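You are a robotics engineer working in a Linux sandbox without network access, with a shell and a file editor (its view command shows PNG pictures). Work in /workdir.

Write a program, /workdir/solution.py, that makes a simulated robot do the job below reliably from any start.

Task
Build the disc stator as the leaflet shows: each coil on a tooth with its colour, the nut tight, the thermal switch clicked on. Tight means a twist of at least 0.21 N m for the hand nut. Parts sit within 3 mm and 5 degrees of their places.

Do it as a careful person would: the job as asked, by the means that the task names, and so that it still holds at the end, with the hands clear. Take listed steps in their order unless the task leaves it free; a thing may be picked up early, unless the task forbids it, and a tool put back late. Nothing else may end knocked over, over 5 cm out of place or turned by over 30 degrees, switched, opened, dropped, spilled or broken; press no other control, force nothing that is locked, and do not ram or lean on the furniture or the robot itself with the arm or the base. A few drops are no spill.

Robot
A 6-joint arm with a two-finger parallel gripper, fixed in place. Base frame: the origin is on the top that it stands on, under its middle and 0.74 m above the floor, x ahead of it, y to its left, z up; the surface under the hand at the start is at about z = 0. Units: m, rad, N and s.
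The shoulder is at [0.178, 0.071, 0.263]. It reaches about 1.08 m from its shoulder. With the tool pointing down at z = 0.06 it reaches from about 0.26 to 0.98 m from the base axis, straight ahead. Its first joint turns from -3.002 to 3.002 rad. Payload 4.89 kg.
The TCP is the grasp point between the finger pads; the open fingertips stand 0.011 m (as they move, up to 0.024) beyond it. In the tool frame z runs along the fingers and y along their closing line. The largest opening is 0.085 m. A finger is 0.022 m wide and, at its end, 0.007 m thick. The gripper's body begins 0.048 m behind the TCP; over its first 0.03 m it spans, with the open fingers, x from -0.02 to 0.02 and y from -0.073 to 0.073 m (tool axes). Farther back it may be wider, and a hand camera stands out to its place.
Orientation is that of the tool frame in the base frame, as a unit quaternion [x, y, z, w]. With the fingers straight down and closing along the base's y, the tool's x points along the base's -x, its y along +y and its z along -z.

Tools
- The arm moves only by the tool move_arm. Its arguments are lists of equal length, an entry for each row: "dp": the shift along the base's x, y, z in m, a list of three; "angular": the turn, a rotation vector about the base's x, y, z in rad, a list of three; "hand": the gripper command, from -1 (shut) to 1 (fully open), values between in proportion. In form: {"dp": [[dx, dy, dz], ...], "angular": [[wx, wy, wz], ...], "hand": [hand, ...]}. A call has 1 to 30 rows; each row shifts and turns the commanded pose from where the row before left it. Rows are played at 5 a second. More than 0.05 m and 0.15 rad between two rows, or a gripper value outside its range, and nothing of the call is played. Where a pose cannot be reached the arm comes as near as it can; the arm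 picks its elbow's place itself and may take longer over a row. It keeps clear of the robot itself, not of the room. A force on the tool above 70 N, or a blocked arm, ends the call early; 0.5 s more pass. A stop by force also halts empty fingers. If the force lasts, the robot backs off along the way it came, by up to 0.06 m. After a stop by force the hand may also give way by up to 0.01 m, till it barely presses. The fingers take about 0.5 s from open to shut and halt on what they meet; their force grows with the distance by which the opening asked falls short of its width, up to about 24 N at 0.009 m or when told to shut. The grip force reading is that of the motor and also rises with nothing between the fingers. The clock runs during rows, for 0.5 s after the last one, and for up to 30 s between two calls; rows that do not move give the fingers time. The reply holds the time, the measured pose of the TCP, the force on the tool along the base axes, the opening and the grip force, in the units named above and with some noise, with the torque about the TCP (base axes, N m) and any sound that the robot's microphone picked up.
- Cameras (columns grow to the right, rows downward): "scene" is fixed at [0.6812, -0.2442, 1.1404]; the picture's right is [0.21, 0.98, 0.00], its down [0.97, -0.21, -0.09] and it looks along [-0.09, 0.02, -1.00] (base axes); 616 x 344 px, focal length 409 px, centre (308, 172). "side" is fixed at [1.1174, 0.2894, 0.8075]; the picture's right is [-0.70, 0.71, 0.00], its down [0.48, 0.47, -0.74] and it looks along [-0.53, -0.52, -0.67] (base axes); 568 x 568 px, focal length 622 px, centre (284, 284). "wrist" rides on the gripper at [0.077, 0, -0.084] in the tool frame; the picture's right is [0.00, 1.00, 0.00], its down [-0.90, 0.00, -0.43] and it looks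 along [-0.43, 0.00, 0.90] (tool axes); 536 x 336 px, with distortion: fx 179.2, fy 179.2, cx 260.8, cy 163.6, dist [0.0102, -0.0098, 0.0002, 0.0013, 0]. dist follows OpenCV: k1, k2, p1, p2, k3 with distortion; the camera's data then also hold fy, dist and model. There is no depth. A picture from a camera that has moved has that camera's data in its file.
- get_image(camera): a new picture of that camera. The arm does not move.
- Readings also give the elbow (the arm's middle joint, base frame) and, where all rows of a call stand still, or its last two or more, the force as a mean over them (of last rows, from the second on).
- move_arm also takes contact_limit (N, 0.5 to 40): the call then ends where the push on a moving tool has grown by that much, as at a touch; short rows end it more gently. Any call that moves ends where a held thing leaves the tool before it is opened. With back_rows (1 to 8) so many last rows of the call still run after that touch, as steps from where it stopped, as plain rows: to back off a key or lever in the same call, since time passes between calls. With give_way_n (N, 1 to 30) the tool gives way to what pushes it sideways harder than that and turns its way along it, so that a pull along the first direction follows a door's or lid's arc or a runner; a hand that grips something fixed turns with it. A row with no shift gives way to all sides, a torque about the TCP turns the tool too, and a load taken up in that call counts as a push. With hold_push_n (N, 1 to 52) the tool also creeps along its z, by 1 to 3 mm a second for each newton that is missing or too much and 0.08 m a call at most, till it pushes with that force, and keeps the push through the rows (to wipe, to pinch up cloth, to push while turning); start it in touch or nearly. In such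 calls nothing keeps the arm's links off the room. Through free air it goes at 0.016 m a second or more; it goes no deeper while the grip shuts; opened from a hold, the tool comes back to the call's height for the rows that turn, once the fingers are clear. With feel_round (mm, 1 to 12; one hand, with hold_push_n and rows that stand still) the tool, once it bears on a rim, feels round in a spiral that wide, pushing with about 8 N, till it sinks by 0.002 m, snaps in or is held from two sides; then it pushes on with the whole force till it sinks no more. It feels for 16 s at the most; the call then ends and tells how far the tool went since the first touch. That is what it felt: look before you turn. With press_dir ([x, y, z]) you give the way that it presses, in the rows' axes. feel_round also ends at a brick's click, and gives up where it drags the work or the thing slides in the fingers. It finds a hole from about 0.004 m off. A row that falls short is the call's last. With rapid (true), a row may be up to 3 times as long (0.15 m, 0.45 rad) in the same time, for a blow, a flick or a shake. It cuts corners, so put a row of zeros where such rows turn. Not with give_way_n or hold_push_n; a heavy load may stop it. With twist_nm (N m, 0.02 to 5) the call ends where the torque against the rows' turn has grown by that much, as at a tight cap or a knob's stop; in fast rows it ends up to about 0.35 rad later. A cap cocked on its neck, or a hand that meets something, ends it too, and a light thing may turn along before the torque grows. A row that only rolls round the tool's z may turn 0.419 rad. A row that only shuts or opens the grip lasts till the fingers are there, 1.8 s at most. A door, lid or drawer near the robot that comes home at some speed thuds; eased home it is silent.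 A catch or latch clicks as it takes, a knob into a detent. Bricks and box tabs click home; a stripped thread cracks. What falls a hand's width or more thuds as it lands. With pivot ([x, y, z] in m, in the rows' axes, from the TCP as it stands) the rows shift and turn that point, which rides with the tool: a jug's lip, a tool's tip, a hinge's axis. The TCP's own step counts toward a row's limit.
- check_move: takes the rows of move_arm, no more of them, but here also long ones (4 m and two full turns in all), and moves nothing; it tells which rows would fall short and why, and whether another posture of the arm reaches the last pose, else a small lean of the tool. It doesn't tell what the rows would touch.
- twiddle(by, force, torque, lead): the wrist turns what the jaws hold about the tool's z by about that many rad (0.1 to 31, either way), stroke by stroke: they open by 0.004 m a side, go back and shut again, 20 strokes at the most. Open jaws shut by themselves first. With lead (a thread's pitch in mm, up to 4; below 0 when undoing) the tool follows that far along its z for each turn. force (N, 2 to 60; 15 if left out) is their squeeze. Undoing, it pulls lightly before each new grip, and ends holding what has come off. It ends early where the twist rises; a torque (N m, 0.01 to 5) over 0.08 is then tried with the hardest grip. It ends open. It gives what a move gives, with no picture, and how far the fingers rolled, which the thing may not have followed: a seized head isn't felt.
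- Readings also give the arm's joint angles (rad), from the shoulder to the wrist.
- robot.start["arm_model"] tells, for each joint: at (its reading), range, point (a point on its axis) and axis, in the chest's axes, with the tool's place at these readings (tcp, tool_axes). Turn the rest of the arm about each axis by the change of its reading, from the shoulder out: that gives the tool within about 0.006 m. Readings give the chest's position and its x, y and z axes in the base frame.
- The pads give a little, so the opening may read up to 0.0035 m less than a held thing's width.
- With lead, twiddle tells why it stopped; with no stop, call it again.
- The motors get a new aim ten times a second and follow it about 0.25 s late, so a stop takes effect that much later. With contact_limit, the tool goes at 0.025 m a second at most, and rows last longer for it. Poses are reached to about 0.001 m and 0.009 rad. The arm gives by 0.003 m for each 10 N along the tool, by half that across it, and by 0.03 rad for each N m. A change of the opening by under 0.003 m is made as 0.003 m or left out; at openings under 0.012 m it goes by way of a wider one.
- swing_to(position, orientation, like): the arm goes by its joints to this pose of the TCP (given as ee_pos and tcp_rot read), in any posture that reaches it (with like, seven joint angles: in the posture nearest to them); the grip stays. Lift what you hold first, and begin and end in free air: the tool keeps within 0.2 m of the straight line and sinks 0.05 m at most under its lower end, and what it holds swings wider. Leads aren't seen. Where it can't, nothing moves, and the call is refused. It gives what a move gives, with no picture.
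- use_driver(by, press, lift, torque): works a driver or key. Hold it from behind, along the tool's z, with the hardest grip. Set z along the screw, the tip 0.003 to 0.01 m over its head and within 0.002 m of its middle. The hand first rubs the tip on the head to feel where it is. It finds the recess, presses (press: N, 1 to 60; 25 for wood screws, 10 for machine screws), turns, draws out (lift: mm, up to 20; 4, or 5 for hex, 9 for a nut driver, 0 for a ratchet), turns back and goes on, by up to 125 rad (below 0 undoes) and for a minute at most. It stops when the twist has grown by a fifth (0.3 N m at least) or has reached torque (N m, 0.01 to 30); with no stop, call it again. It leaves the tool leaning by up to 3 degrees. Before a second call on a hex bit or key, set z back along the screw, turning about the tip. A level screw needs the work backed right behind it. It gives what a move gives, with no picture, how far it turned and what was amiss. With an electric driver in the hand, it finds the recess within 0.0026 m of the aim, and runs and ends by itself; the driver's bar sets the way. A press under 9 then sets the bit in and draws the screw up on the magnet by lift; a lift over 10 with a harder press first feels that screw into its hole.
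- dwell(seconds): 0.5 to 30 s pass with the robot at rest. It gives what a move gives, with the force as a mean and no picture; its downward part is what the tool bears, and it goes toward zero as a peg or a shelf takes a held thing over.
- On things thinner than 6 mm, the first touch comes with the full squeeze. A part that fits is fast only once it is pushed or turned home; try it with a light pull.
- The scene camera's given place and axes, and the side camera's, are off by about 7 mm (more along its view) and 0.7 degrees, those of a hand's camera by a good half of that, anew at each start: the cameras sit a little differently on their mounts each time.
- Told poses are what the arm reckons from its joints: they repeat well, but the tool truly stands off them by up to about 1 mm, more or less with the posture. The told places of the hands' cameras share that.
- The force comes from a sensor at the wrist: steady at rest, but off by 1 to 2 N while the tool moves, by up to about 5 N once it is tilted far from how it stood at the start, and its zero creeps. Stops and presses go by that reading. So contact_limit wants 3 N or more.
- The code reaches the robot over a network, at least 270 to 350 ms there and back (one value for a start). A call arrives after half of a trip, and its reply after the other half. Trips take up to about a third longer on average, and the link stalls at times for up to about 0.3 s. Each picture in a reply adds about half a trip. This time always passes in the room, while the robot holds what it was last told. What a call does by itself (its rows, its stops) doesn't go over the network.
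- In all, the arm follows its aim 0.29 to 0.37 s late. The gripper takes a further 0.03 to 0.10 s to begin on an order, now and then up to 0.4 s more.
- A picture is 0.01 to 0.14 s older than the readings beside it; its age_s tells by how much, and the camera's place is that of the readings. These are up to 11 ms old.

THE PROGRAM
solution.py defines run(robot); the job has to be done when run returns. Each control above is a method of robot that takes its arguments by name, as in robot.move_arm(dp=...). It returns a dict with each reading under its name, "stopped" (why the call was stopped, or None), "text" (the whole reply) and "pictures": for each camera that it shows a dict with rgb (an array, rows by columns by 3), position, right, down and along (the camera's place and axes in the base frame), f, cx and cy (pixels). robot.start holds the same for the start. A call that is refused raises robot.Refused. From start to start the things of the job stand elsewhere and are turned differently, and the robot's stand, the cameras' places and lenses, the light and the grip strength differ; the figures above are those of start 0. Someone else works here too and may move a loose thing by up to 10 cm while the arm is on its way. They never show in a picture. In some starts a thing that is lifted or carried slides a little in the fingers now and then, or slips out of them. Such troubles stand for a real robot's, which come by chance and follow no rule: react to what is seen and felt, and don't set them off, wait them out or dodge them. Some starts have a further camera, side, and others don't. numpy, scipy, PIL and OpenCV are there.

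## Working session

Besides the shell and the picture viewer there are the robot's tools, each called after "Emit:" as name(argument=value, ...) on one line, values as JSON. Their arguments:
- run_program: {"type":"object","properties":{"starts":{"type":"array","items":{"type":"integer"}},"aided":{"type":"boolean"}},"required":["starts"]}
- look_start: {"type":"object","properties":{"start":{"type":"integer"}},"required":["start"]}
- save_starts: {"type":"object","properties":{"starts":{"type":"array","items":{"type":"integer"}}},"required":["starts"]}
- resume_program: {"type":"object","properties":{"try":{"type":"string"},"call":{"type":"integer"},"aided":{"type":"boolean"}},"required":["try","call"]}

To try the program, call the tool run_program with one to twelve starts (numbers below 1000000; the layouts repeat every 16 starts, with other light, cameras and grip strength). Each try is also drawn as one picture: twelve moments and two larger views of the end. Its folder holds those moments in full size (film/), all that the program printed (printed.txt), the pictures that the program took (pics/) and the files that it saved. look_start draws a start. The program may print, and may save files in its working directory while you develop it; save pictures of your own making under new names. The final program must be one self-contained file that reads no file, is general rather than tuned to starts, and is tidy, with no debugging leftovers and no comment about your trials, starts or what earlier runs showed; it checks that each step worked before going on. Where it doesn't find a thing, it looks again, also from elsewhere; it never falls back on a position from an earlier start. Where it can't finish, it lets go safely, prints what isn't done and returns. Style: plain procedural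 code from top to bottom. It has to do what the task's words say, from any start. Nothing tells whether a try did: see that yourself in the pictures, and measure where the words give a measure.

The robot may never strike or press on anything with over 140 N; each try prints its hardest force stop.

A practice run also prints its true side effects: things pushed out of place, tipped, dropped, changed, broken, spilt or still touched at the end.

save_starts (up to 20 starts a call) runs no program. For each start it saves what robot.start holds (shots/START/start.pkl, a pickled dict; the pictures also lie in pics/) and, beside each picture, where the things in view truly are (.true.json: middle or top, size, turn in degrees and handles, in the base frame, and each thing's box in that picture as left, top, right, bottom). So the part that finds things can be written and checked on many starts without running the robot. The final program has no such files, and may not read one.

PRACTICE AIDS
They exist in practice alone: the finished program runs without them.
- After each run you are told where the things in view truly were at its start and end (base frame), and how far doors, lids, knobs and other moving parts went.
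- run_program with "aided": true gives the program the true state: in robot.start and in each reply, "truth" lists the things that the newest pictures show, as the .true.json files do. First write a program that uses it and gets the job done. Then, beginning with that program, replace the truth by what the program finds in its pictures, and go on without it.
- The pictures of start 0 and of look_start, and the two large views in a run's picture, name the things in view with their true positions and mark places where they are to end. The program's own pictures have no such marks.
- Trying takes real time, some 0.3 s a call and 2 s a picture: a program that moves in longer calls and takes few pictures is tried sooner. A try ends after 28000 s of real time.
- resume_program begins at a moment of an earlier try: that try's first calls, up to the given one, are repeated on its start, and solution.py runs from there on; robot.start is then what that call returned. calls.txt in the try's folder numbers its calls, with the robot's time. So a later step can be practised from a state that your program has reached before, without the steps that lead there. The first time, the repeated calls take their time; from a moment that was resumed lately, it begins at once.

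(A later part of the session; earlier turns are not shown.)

Emit:
run_program(starts=[170,171,172,173,174,175,176,177,178,179,180,181])

```text
start 170: the program ran to its end; ended at 1058 s after 462 calls; force stops 0; side effects: none; picture: runs/073_start170/film.png
truly, at the start (base frame, m): red coil middle [0.482, -0.436, 0.012], turned 172.0 degrees; yellow coil middle [0.748, -0.139, 0.012], turned 89.0 degrees; blue coil middle [0.949, -0.39, 0.012], turned 142.0 degrees; red coil middle [0.93, -0.062, 0.012], turned -161.0 degrees; yellow coil middle [0.934, -0.213, 0.012], turned -122.0 degrees; blue coil middle [0.492, -0.147, 0.012], turned 13.0 degrees; red coil middle [0.567, -0.454, 0.012], turned 32.0 degrees; yellow coil middle [0.593, -0.116, 0.012], turned 1.0 degrees; blue coil middle [0.295, -0.271, 0.012], turned -121.0 degrees; centre bush middle [0.775, -0.29, 0.012], turned -116.0 degrees; connection board middle [0.254, -0.492, 0.009], turned 15.0 degrees; hand nut middle [0.301, -0.168, 0.008], turned 115.0 degrees; thermal switch middle [0.735, -0.052, 0.008], turned -177.0 degrees
truly, at the end (base frame, m): red coil middle [0.57, -0.346, 0.034], turned -90.0 degrees; yellow coil middle [0.609, -0.332, 0.034], turned -50.0 degrees; blue coil middle [0.63, -0.295, 0.034], turned -10.0 degrees; red coil middle [0.518, -0.254, 0.034], turned 150.0 degrees; yellow coil middle [0.51, -0.295, 0.034], turned -170.0 degrees; blue coil middle [0.55, -0.228, 0.034], turned 110.0 degrees; red coil middle [0.623, -0.254, 0.034], turned 30.0 degrees; yellow coil middle [0.591, -0.227, 0.034], turned 70.0 degrees; blue coil middle [0.531, -0.332, 0.034], turned -130.0 degrees; centre bush middle [0.57, -0.284, 0.034], turned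 -72.0 degrees; connection board middle [0.571, -0.285, 0.055], turned 150.0 degrees; hand nut middle [0.57, -0.285, 0.072], turned 141.0 degrees; thermal switch middle [0.57, -0.185, 0.035], turned 180.0 degrees; leaflet middle [0.584, -0.607, 0.133], turned 178.0 degrees
Trying again: the thermal switch is not where it was seen.
The stator is built.

start 171: the program ran to its end; ended at 1534 s after 657 calls; force stops 0; side effects: none; picture: runs/073_start171/film.png
truly, at the start (base frame, m): red coil middle [0.414, -0.416, 0.012], turned 177.0 degrees; yellow coil middle [0.602, -0.422, 0.012], turned 83.0 degrees; blue coil middle [0.642, -0.229, 0.012], turned 47.0 degrees; red coil middle [0.732, -0.108, 0.012], turned 153.0 degrees; yellow coil middle [0.462, -0.088, 0.012], turned -158.0 degrees; blue coil middle [0.259, -0.148, 0.012], turned 111.0 degrees; red coil middle [0.884, -0.456, 0.012], turned 169.0 degrees; yellow coil middle [0.31, -0.235, 0.012], turned 81.0 degrees; blue coil middle [0.126, -0.426, 0.012], turned -70.0 degrees; centre bush middle [0.704, -0.309, 0.012], turned -11.0 degrees; connection board middle [0.158, -0.263, 0.009], turned -70.0 degrees; hand nut middle [0.205, -0.455, 0.008], turned -68.0 degrees; thermal switch middle [0.711, -0.445, 0.008], turned -38.0 degrees; leaflet middle [0.466, -0.591, 0.133], turned -178.0 degrees
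truly, at the end (base frame, m): red coil middle [0.523, -0.255, 0.034], turned 30.0 degrees; yellow coil middle [0.491, -0.228, 0.034], turned 70.0 degrees; blue coil middle [0.53, -0.296, 0.034], turned -10.0 degrees; red coil middle [0.47, -0.346, 0.034], turned -90.0 degrees; yellow coil middle [0.509, -0.331, 0.034], turned -50.0 degrees; blue coil middle [0.431, -0.332, 0.034], turned -130.0 degrees; red coil middle [0.417, -0.254, 0.034], turned 150.0 degrees; yellow coil middle [0.41, -0.296, 0.034], turned -170.0 degrees; blue coil middle [0.449, -0.228, 0.034], turned 110.0 degrees; centre bush middle [0.47, -0.285, 0.034], turned -102.0 degrees; connection board middle [0.47, -0.285, 0.055], turned -25.0 degrees; hand nut middle [0.47, -0.285, 0.072], turned -56.0 degrees; thermal switch middle [0.47, -0.185, 0.035], turned 180.0 degrees; leaflet middle [0.466, -0.591, 0.133], turned -178.0 degrees
Trying again: the red coil slipped out of the fingers.
Trying again: the blue coil slipped out of the fingers.
Trying again: the hand nut slipped out of the fingers.
Trying again: the hand nut is upside down.
The stator is built.

start 172: the program ran to its end; ended at 1007 s after 459 calls; force stops 0; side effects: none; picture: runs/073_start172/film.png
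truly, at the start (base frame, m): red coil middle [0.451, -0.428, 0.012], turned -143.0 degrees; yellow coil middle [0.691, -0.25, 0.012], turned 148.0 degrees; blue coil middle [0.844, -0.449, 0.012], turned -57.0 degrees; red coil middle [0.602, -0.111, 0.012], turned 25.0 degrees; yellow coil middle [0.955, -0.233, 0.012], turned -137.0 degrees; blue coil middle [0.408, -0.106, 0.012], turned 31.0 degrees; red coil middle [0.707, -0.397, 0.012], turned 3.0 degrees; yellow coil middle [0.209, -0.34, 0.012], turned 114.0 degrees; blue coil middle [0.318, -0.286, 0.012], turned 131.0 degrees; centre bush middle [0.788, -0.208, 0.012], turned 49.0 degrees; connection board middle [0.352, -0.409, 0.009], turned 83.0 degrees; hand nut middle [0.254, -0.415, 0.008], turned -27.0 degrees; thermal switch middle [0.79, -0.3, 0.008], turned 27.0 degrees
truly, at the end (base frame, m): red coil middle [0.52, -0.346, 0.034], turned -89.0 degrees; yellow coil middle [0.541, -0.228, 0.034], turned 70.0 degrees; blue coil middle [0.481, -0.332, 0.034], turned -130.0 degrees; red coil middle [0.573, -0.255, 0.034], turned 30.0 degrees; yellow coil middle [0.559, -0.331, 0.034], turned -50.0 degrees; blue coil middle [0.499, -0.227, 0.034], turned 110.0 degrees; red coil middle [0.468, -0.254, 0.034], turned 150.0 degrees; yellow coil middle [0.46, -0.296, 0.034], turned -170.0 degrees; blue coil middle [0.58, -0.295, 0.034], turned -10.0 degrees; centre bush middle [0.52, -0.285, 0.034], turned 4.0 degrees; connection board middle [0.52, -0.285, 0.055], turned -142.0 degrees; hand nut middle [0.52, -0.285, 0.072], turned -4.0 degrees; thermal switch middle [0.52, -0.185, 0.035], turned 180.0 degrees; leaflet middle [0.592, -0.598, 0.133], turned 179.0 degrees
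Trying again: the fingers did not close on the blue coil.
The stator is built.

start 173: the program ran to its end; ended at 1108 s after 526 calls; force stops 0; side effects: none; picture: runs/073_start173/film.png
truly, at the start (base frame, m): red coil middle [0.124, -0.308, 0.012], turned 60.0 degrees; yellow coil middle [0.422, -0.719, 0.012], turned -26.0 degrees; blue coil middle [0.389, -0.85, 0.012], turned 157.0 degrees; red coil middle [0.336, -0.553, 0.012], turned 146.0 degrees; yellow coil middle [0.281, -0.648, 0.012], turned 26.0 degrees; blue coil middle [0.297, -0.388, 0.012], turned 155.0 degrees; red coil middle [0.228, -0.89, 0.012], turned -51.0 degrees; yellow coil middle [0.03, -0.422, 0.012], turned -35.0 degrees; blue coil middle [-0.114, -0.332, 0.012], turned 153.0 degrees; centre bush middle [0.263, -0.818, 0.012], turned -115.0 degrees; connection board middle [-0.111, -0.509, 0.009], turned 144.0 degrees; hand nut middle [-0.201, -0.397, 0.008], turned -165.0 degrees; thermal switch middle [0.089, -0.71, 0.008], turned -31.0 degrees
truly, at the end (base frame, m): red coil middle [0.088, -0.577, 0.034], turned -135.0 degrees; yellow coil middle [0.186, -0.509, 0.034], turned 25.0 degrees; blue coil middle [0.157, -0.479, 0.034], turned 65.0 degrees; red coil middle [0.19, -0.55, 0.034], turned -15.0 degrees; yellow coil middle [0.125, -0.594, 0.034], turned -95.0 degrees; blue coil middle [0.07, -0.539, 0.034], turned -174.0 degrees; red coil middle [0.115, -0.475, 0.034], turned 105.0 degrees; yellow coil middle [0.081, -0.499, 0.034], turned 145.0 degrees; blue coil middle [0.166, -0.584, 0.034], turned -55.0 degrees; centre bush middle [0.13, -0.534, 0.034], turned 21.0 degrees; connection board middle [0.13, -0.534, 0.055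], turned 98.0 degrees; hand nut middle [0.131, -0.534, 0.072], turned 105.0 degrees; thermal switch middle [0.202, -0.463, 0.035], turned 136.0 degrees; leaflet middle [-0.118, -0.738, 0.133], turned 136.0 degrees
The stator is built.

start 174: the program ran to its end; ended at 946 s after 466 calls; force stops 0; side effects: none; picture: runs/073_start174/film.png
truly, at the start (base frame, m): red coil middle [0.334, -0.165, 0.012], turned 24.0 degrees; yellow coil middle [0.838, -0.049, 0.012], turned -174.0 degrees; blue coil middle [1.005, -0.193, 0.012], turned 48.0 degrees; red coil middle [0.859, -0.377, 0.012], turned -172.0 degrees; yellow coil middle [1.029, -0.272, 0.012], turned -90.0 degrees; blue coil middle [0.32, -0.392, 0.012], turned -89.0 degrees; red coil middle [0.871, -0.254, 0.012], turned -143.0 degrees; yellow coil middle [0.595, -0.045, 0.012], turned 13.0 degrees; blue coil middle [0.357, -0.266, 0.012], turned 123.0 degrees; centre bush middle [0.909, -0.106, 0.012], turned 88.0 degrees; connection board middle [0.501, -0.267, 0.009], turned 137.0 degrees; hand nut middle [0.543, -0.382, 0.008], turned 19.0 degrees; thermal switch middle [0.911, -0.176, 0.008], turned 94.0 degrees
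truly, at the end (base frame, m): red coil middle [0.618, -0.204, 0.034], turned 150.0 degrees; yellow coil middle [0.709, -0.282, 0.034], turned -50.0 degrees; blue coil middle [0.65, -0.178, 0.034], turned 110.0 degrees; red coil middle [0.722, -0.204, 0.034], turned 30.0 degrees; yellow coil middle [0.691, -0.177, 0.034], turned 70.0 degrees; blue coil middle [0.73, -0.245, 0.034], turned -10.0 degrees; red coil middle [0.67, -0.296, 0.034], turned -90.0 degrees; yellow coil middle [0.61, -0.245, 0.034], turned -170.0 degrees; blue coil middle [0.631, -0.282, 0.034], turned -130.0 degrees; centre bush middle [0.67, -0.235, 0.034], turned -47.0 degrees; connection board middle [0.67, -0.235, 0.055], turned 137.0 degrees; hand nut middle [0.67, -0.235, 0.072], turned -1.0 degrees; thermal switch middle [0.67, -0.135, 0.035], turned -180.0 degrees; leaflet middle [0.694, -0.542, 0.133], turned 177.0 degrees
Trying again: the fingers did not close on the red coil.
Trying again: the yellow coil slipped out of the fingers.
The stator is built.

start 175: the program ran to its end; ended at 974 s after 472 calls; force stops 0; side effects: none; picture: runs/073_start175/film.png
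truly, at the start (base frame, m): red coil middle [0.221, -0.279, 0.012], turned -38.0 degrees; yellow coil middle [0.706, -0.286, 0.012], turned -7.0 degrees; blue coil middle [0.756, -0.41, 0.012], turned 135.0 degrees; red coil middle [0.875, -0.43, 0.012], turned -80.0 degrees; yellow coil middle [0.513, -0.045, 0.012], turned -30.0 degrees; blue coil middle [0.297, -0.167, 0.012], turned -34.0 degrees; red coil middle [0.833, -0.212, 0.012], turned -56.0 degrees; yellow coil middle [0.101, -0.341, 0.012], turned 101.0 degrees; blue coil middle [0.168, -0.446, 0.012], turned 161.0 degrees; centre bush middle [0.605, -0.072, 0.012], turned -160.0 degrees; connection board middle [0.326, -0.416, 0.009], turned -104.0 degrees; hand nut middle [0.439, -0.449, 0.008], turned -62.0 degrees; thermal switch middle [0.537, -0.45, 0.008], turned -3.0 degrees; leaflet middle [0.48, -0.602, 0.133], turned -177.0 degrees; scrap tray middle [-0.025, -0.335, 0.015], turned -180.0 degrees
truly, at the end (base frame, m): red coil middle [0.47, -0.346, 0.034], turned -90.0 degrees; yellow coil middle [0.491, -0.228, 0.034], turned 69.0 degrees; blue coil middle [0.432, -0.332, 0.034], turned -130.0 degrees; red coil middle [0.523, -0.254, 0.034], turned 30.0 degrees; yellow coil middle [0.41, -0.296, 0.034], turned -170.0 degrees; blue coil middle [0.53, -0.296, 0.034], turned -10.0 degrees; red coil middle [0.418, -0.254, 0.034], turned 150.0 degrees; yellow coil middle [0.51, -0.332, 0.034], turned -50.0 degrees; blue coil middle [0.449, -0.228, 0.034], turned 110.0 degrees; centre bush middle [0.47, -0.285, 0.034], turned -70.0 degrees; connection board middle [0.47, -0.285, 0.055], turned -104.0 degrees; hand nut middle [0.47, -0.285, 0.072], turned -39.0 degrees; thermal switch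 middle [0.47, -0.185, 0.035], turned -180.0 degrees; leaflet middle [0.48, -0.602, 0.133], turned -177.0 degrees
The stator is built.

start 176: the program ran to its end; ended at 926 s after 441 calls; force stops 0; side effects: none; picture: runs/073_start176/film.png
truly, at the start (base frame, m): red coil middle [0.402, -0.39, 0.012], turned 166.0 degrees; yellow coil middle [0.771, -0.341, 0.012], turned -168.0 degrees; blue coil middle [0.888, -0.392, 0.012], turned -116.0 degrees; red coil middle [0.628, -0.085, 0.012], turned 12.0 degrees; yellow coil middle [0.753, -0.058, 0.012], turned 89.0 degrees; blue coil middle [0.252, -0.207, 0.012], turned -111.0 degrees; red coil middle [0.849, -0.226, 0.012], turned -36.0 degrees; yellow coil middle [0.515, -0.026, 0.012], turned 21.0 degrees; blue coil middle [0.296, -0.385, 0.012], turned -3.0 degrees; centre bush middle [0.667, -0.296, 0.012], turned 52.0 degrees; connection board middle [0.165, -0.376, 0.009], turned 15.0 degrees; hand nut middle [0.297, -0.123, 0.008], turned -142.0 degrees; thermal switch middle [0.756, -0.273, 0.008], turned -2.0 degrees
truly, at the end (base frame, m): red coil middle [0.523, -0.205, 0.034], turned 30.0 degrees; yellow coil middle [0.509, -0.282, 0.034], turned -50.0 degrees; blue coil middle [0.431, -0.282, 0.034], turned -130.0 degrees; red coil middle [0.417, -0.204, 0.034], turned 150.0 degrees; yellow coil middle [0.491, -0.178, 0.034], turned 70.0 degrees; blue coil middle [0.449, -0.177, 0.034], turned 110.0 degrees; red coil middle [0.47, -0.296, 0.034], turned -90.0 degrees; yellow coil middle [0.411, -0.246, 0.034], turned -170.0 degrees; blue coil middle [0.53, -0.245, 0.034], turned -10.0 degrees; centre bush middle [0.47, -0.235, 0.034], turned 7.0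 degrees; connection board middle [0.47, -0.235, 0.055], turned 105.0 degrees; hand nut middle [0.47, -0.235, 0.072], turned 153.0 degrees; thermal switch middle [0.47, -0.135, 0.035], turned 180.0 degrees; leaflet middle [0.484, -0.557, 0.133], turned -179.0 degrees
The stator is built.

start 177: the program ran to its end; ended at 1184 s after 510 calls; force stops 0; side effects: none; picture: runs/073_start177/film.png
truly, at the start (base frame, m): red coil middle [0.355, -0.378, 0.012], turned -86.0 degrees; yellow coil middle [0.679, -0.384, 0.012], turned -119.0 degrees; blue coil middle [0.844, -0.336, 0.012], turned 136.0 degrees; red coil middle [0.708, -0.247, 0.012], turned -163.0 degrees; yellow coil middle [0.758, -0.086, 0.012], turned -92.0 degrees; blue coil middle [0.464, -0.043, 0.012], turned 111.0 degrees; red coil middle [0.966, -0.169, 0.012], turned 43.0 degrees; yellow coil middle [0.237, -0.345, 0.012], turned 141.0 degrees; blue coil middle [0.274, -0.223, 0.012], turned 145.0 degrees; centre bush middle [0.762, -0.33, 0.012], turned -105.0 degrees; connection board middle [0.347, -0.114, 0.009], turned -110.0 degrees; hand nut middle [0.158, -0.255, 0.008], turned 4.0 degrees; thermal switch middle [0.831, -0.238, 0.008], turned 147.0 degrees; leaflet middle [0.529, -0.546, 0.133], turned -177.0 degrees
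truly, at the end (base frame, m): red coil middle [0.52, -0.296, 0.034], turned -90.0 degrees; yellow coil middle [0.46, -0.246, 0.034], turned -170.0 degrees; blue coil middle [0.58, -0.245, 0.034], turned -10.0 degrees; red coil middle [0.573, -0.205, 0.034], turned 30.0 degrees; yellow coil middle [0.558, -0.282, 0.034], turned -50.0 degrees; blue coil middle [0.499, -0.178, 0.034], turned 110.0 degrees; red coil middle [0.467, -0.205, 0.034], turned 150.0 degrees; yellow coil middle [0.541, -0.177, 0.034], turned 70.0 degrees; blue coil middle [0.481, -0.282, 0.034], turned -130.0 degrees; centre bush middle [0.52, -0.235, 0.034], turned -57.0 degrees; connection board middle [0.52, -0.235, 0.055], turned -110.0 degrees; hand nut middle [0.52, -0.235, 0.072], turned 144.0 degrees; thermal switch middle [0.52, -0.135, 0.035], turned -180.0 degrees; leaflet middle [0.529, -0.546, 0.133], turned -177.0 degrees
Trying again: the fingers did not close on the red coil.
Trying again: the hand nut slipped out of the fingers.
The stator is built.

start 178: the program ran to its end; ended at 1120 s after 505 calls; force stops 0; side effects: none; picture: runs/073_start178/film.png
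truly, at the start (base frame, m): red coil middle [0.184, -0.254, 0.012], turned 9.0 degrees; yellow coil middle [0.946, -0.461, 0.012], turned -7.0 degrees; blue coil middle [0.805, -0.288, 0.012], turned 50.0 degrees; red coil middle [0.584, -0.11, 0.012], turned 30.0 degrees; yellow coil middle [0.764, -0.184, 0.012], turned 22.0 degrees; blue coil middle [0.475, -0.063, 0.012], turned -130.0 degrees; red coil middle [0.842, -0.399, 0.012], turned -120.0 degrees; yellow coil middle [0.187, -0.446, 0.012], turned -109.0 degrees; blue coil middle [0.242, -0.165, 0.012], turned -6.0 degrees; centre bush middle [0.894, -0.267, 0.012], turned -65.0 degrees; connection board middle [0.339, -0.362, 0.009], turned -115.0 degrees; hand nut middle [0.234, -0.356, 0.008], turned -94.0 degrees; thermal switch middle [0.761, -0.401, 0.008], turned 16.0 degrees; leaflet middle [0.58, -0.599, 0.133], turned -176.0 degrees
truly, at the end (base frame, m): red coil middle [0.572, -0.254, 0.034], turned 30.0 degrees; yellow coil middle [0.56, -0.331, 0.034], turned -50.0 degrees; blue coil middle [0.58, -0.295, 0.034], turned -10.0 degrees; red coil middle [0.521, -0.346, 0.034], turned -90.0 degrees; yellow coil middle [0.46, -0.296, 0.034], turned -170.0 degrees; blue coil middle [0.481, -0.332, 0.034], turned -130.0 degrees; red coil middle [0.467, -0.254, 0.034], turned 150.0 degrees; yellow coil middle [0.541, -0.227, 0.034], turned 70.0 degrees; blue coil middle [0.5, -0.228, 0.034], turned 110.0 degrees; centre bush middle [0.52, -0.285, 0.034], turned -155.0 degrees; connection board middle [0.52, -0.285, 0.055], turned -72.0 degrees; hand nut middle [0.52, -0.285, 0.072], turned -112.0 degrees; thermal switch middle [0.52, -0.185, 0.035], turned -180.0 degrees; leaflet middle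 [0.58, -0.599, 0.133], turned -176.0 degrees
Trying again: the fingers did not close on the red coil.
The stator is built.

start 179: the program ran to its end; ended at 807 s after 400 calls; force stops 0; side effects: none; picture: runs/073_start179/film.png
truly, at the start (base frame, m): red coil middle [0.629, -0.41, 0.012], turned 104.0 degrees; yellow coil middle [0.842, -0.3, 0.012], turned 98.0 degrees; blue coil middle [0.717, -0.338, 0.012], turned 29.0 degrees; red coil middle [0.92, -0.431, 0.012], turned -147.0 degrees; yellow coil middle [0.735, -0.023, 0.012], turned 87.0 degrees; blue coil middle [0.168, -0.442, 0.012], turned 41.0 degrees; red coil middle [0.723, -0.158, 0.012], turned 50.0 degrees; yellow coil middle [0.327, -0.253, 0.012], turned -92.0 degrees; blue coil middle [0.342, -0.147, 0.012], turned -146.0 degrees; centre bush middle [0.989, -0.294, 0.012], turned 74.0 degrees; connection board middle [0.318, -0.394, 0.009], turned -169.0 degrees; hand nut middle [0.447, -0.427, 0.008], turned -129.0 degrees; thermal switch middle [0.723, -0.268, 0.008], turned 160.0 degrees; leaflet middle [0.585, -0.575, 0.133], turned 176.0 degrees
truly, at the end (base frame, m): red coil middle [0.573, -0.254, 0.034], turned 30.0 degrees; yellow coil middle [0.56, -0.331, 0.034], turned -50.0 degrees; blue coil middle [0.481, -0.331, 0.034], turned -130.0 degrees; red coil middle [0.521, -0.345, 0.034], turned -90.0 degrees; yellow coil middle [0.46, -0.295, 0.034], turned -170.0 degrees; blue coil middle [0.58, -0.295, 0.034], turned -10.0 degrees; red coil middle [0.468, -0.254, 0.034], turned 150.0 degrees; yellow coil middle [0.541, -0.228, 0.034], turned 71.0 degrees; blue coil middle [0.499, -0.227, 0.034], turned 110.0 degrees; centre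 bush middle [0.52, -0.285, 0.034], turned 29.0 degrees; connection board middle [0.52, -0.285, 0.055], turned -124.0 degrees; hand nut middle [0.52, -0.285, 0.072], turned -142.0 degrees; thermal switch middle [0.52, -0.185, 0.035], turned 180.0 degrees; leaflet middle [0.585, -0.575, 0.133], turned 176.0 degrees
The stator is built.

start 180: the program ran to its end; ended at 1053 s after 476 calls; force stops 0; side effects: none; picture: runs/073_start180/film.png
truly, at the start (base frame, m): red coil middle [0.139, -0.457, 0.012], turned 41.0 degrees; yellow coil middle [0.37, -0.9, 0.012], turned 80.0 degrees; blue coil middle [0.152, -0.67, 0.012], turned -25.0 degrees; red coil middle [0.425, -0.765, 0.012], turned -177.0 degrees; yellow coil middle [0.468, -0.937, 0.012], turned 2.0 degrees; blue coil middle [0.285, -0.378, 0.012], turned -63.0 degrees; red coil middle [0.542, -0.754, 0.012], turned -127.0 degrees; yellow coil middle [0.025, -0.438, 0.012], turned 52.0 degrees; blue coil middle [0.344, -0.441, 0.012], turned 3.0 degrees; centre bush middle [0.679, -0.613, 0.012], turned 137.0 degrees; connection board middle [0.08, -0.52, 0.009], turned 136.0 degrees; hand nut middle [0.258, -0.474, 0.008], turned 98.0 degrees; thermal switch middle [0.263, -0.804, 0.008], turned 165.0 degrees
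truly, at the end (base frame, m): red coil middle [0.367, -0.656, 0.034], turned -15.0 degrees; yellow coil middle [0.363, -0.614, 0.034], turned 25.0 degrees; blue coil middle [0.343, -0.689, 0.034], turned -55.0 degrees; red coil middle [0.265, -0.683, 0.034], turned -135.0 degrees; yellow coil middle [0.302, -0.701, 0.034], turned -95.0 degrees; blue coil middle [0.246, -0.645, 0.034], turned -175.0 degrees; red coil middle [0.292, -0.582, 0.034], turned 105.0 degrees; yellow coil middle [0.258, -0.605, 0.034], turned 145.0 degrees; blue coil middle [0.334, -0.585, 0.034], turned 65.0 degrees; centre bush middle [0.307, -0.64, 0.034], turned 136.0 degrees; connection board middle [0.307, -0.64, 0.055], turned 136.0 degrees; hand nut middle [0.307, -0.64, 0.072], turned 83.0 degrees; thermal switch middle [0.378, -0.569, 0.035], turned 135.0 degrees; leaflet middle [0.021, -0.772, 0.133], turned 131.0 degrees
The stator is built.

start 181: the program ran to its end; ended at 934 s after 412 calls; force stops 0; side effects: none; picture: runs/073_start181/film.png
truly, at the start (base frame, m): red coil middle [0.353, -0.439, 0.012], turned 61.0 degrees; yellow coil middle [0.433, -0.132, 0.012], turned 109.0 degrees; blue coil middle [0.726, -0.318, 0.012], turned 30.0 degrees; red coil middle [0.7, -0.208, 0.012], turned 56.0 degrees; yellow coil middle [0.618, -0.259, 0.012], turned 68.0 degrees; blue coil middle [0.358, -0.123, 0.012], turned -95.0 degrees; red coil middle [0.596, -0.401, 0.012], turned 137.0 degrees; yellow coil middle [0.196, -0.118, 0.012], turned 20.0 degrees; blue coil middle [0.104, -0.293, 0.012], turned 67.0 degrees; centre bush middle [0.428, -0.441, 0.012], turned 158.0 degrees; connection board middle [0.233, -0.3, 0.009], turned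 170.0 degrees; hand nut middle [0.149, -0.518, 0.008], turned 109.0 degrees; thermal switch middle [0.855, -0.401, 0.008], turned -175.0 degrees
truly, at the end (base frame, m): red coil middle [0.473, -0.255, 0.034], turned 31.0 degrees; yellow coil middle [0.441, -0.228, 0.034], turned 70.0 degrees; blue coil middle [0.48, -0.295, 0.034], turned -10.0 degrees; red coil middle [0.368, -0.255, 0.034], turned 150.0 degrees; yellow coil middle [0.46, -0.332, 0.034], turned -50.0 degrees; blue coil middle [0.381, -0.332, 0.034], turned -130.0 degrees; red coil middle [0.42, -0.346, 0.034], turned -90.0 degrees; yellow coil middle [0.36, -0.296, 0.034], turned -169.0 degrees; blue coil middle [0.4, -0.228, 0.034], turned 110.0 degrees; centre bush middle [0.42, -0.285, 0.034], turned -109.0 degrees; connection board middle [0.42, -0.285, 0.055], turned -146.0 degrees; hand nut middle [0.42, -0.285, 0.072], turned -158.0 degrees; thermal switch middle [0.42, -0.185, 0.035], turned -180.0 degrees; leaflet middle [0.485, -0.591, 0.133], turned -179.0 degrees
The stator is built.
```

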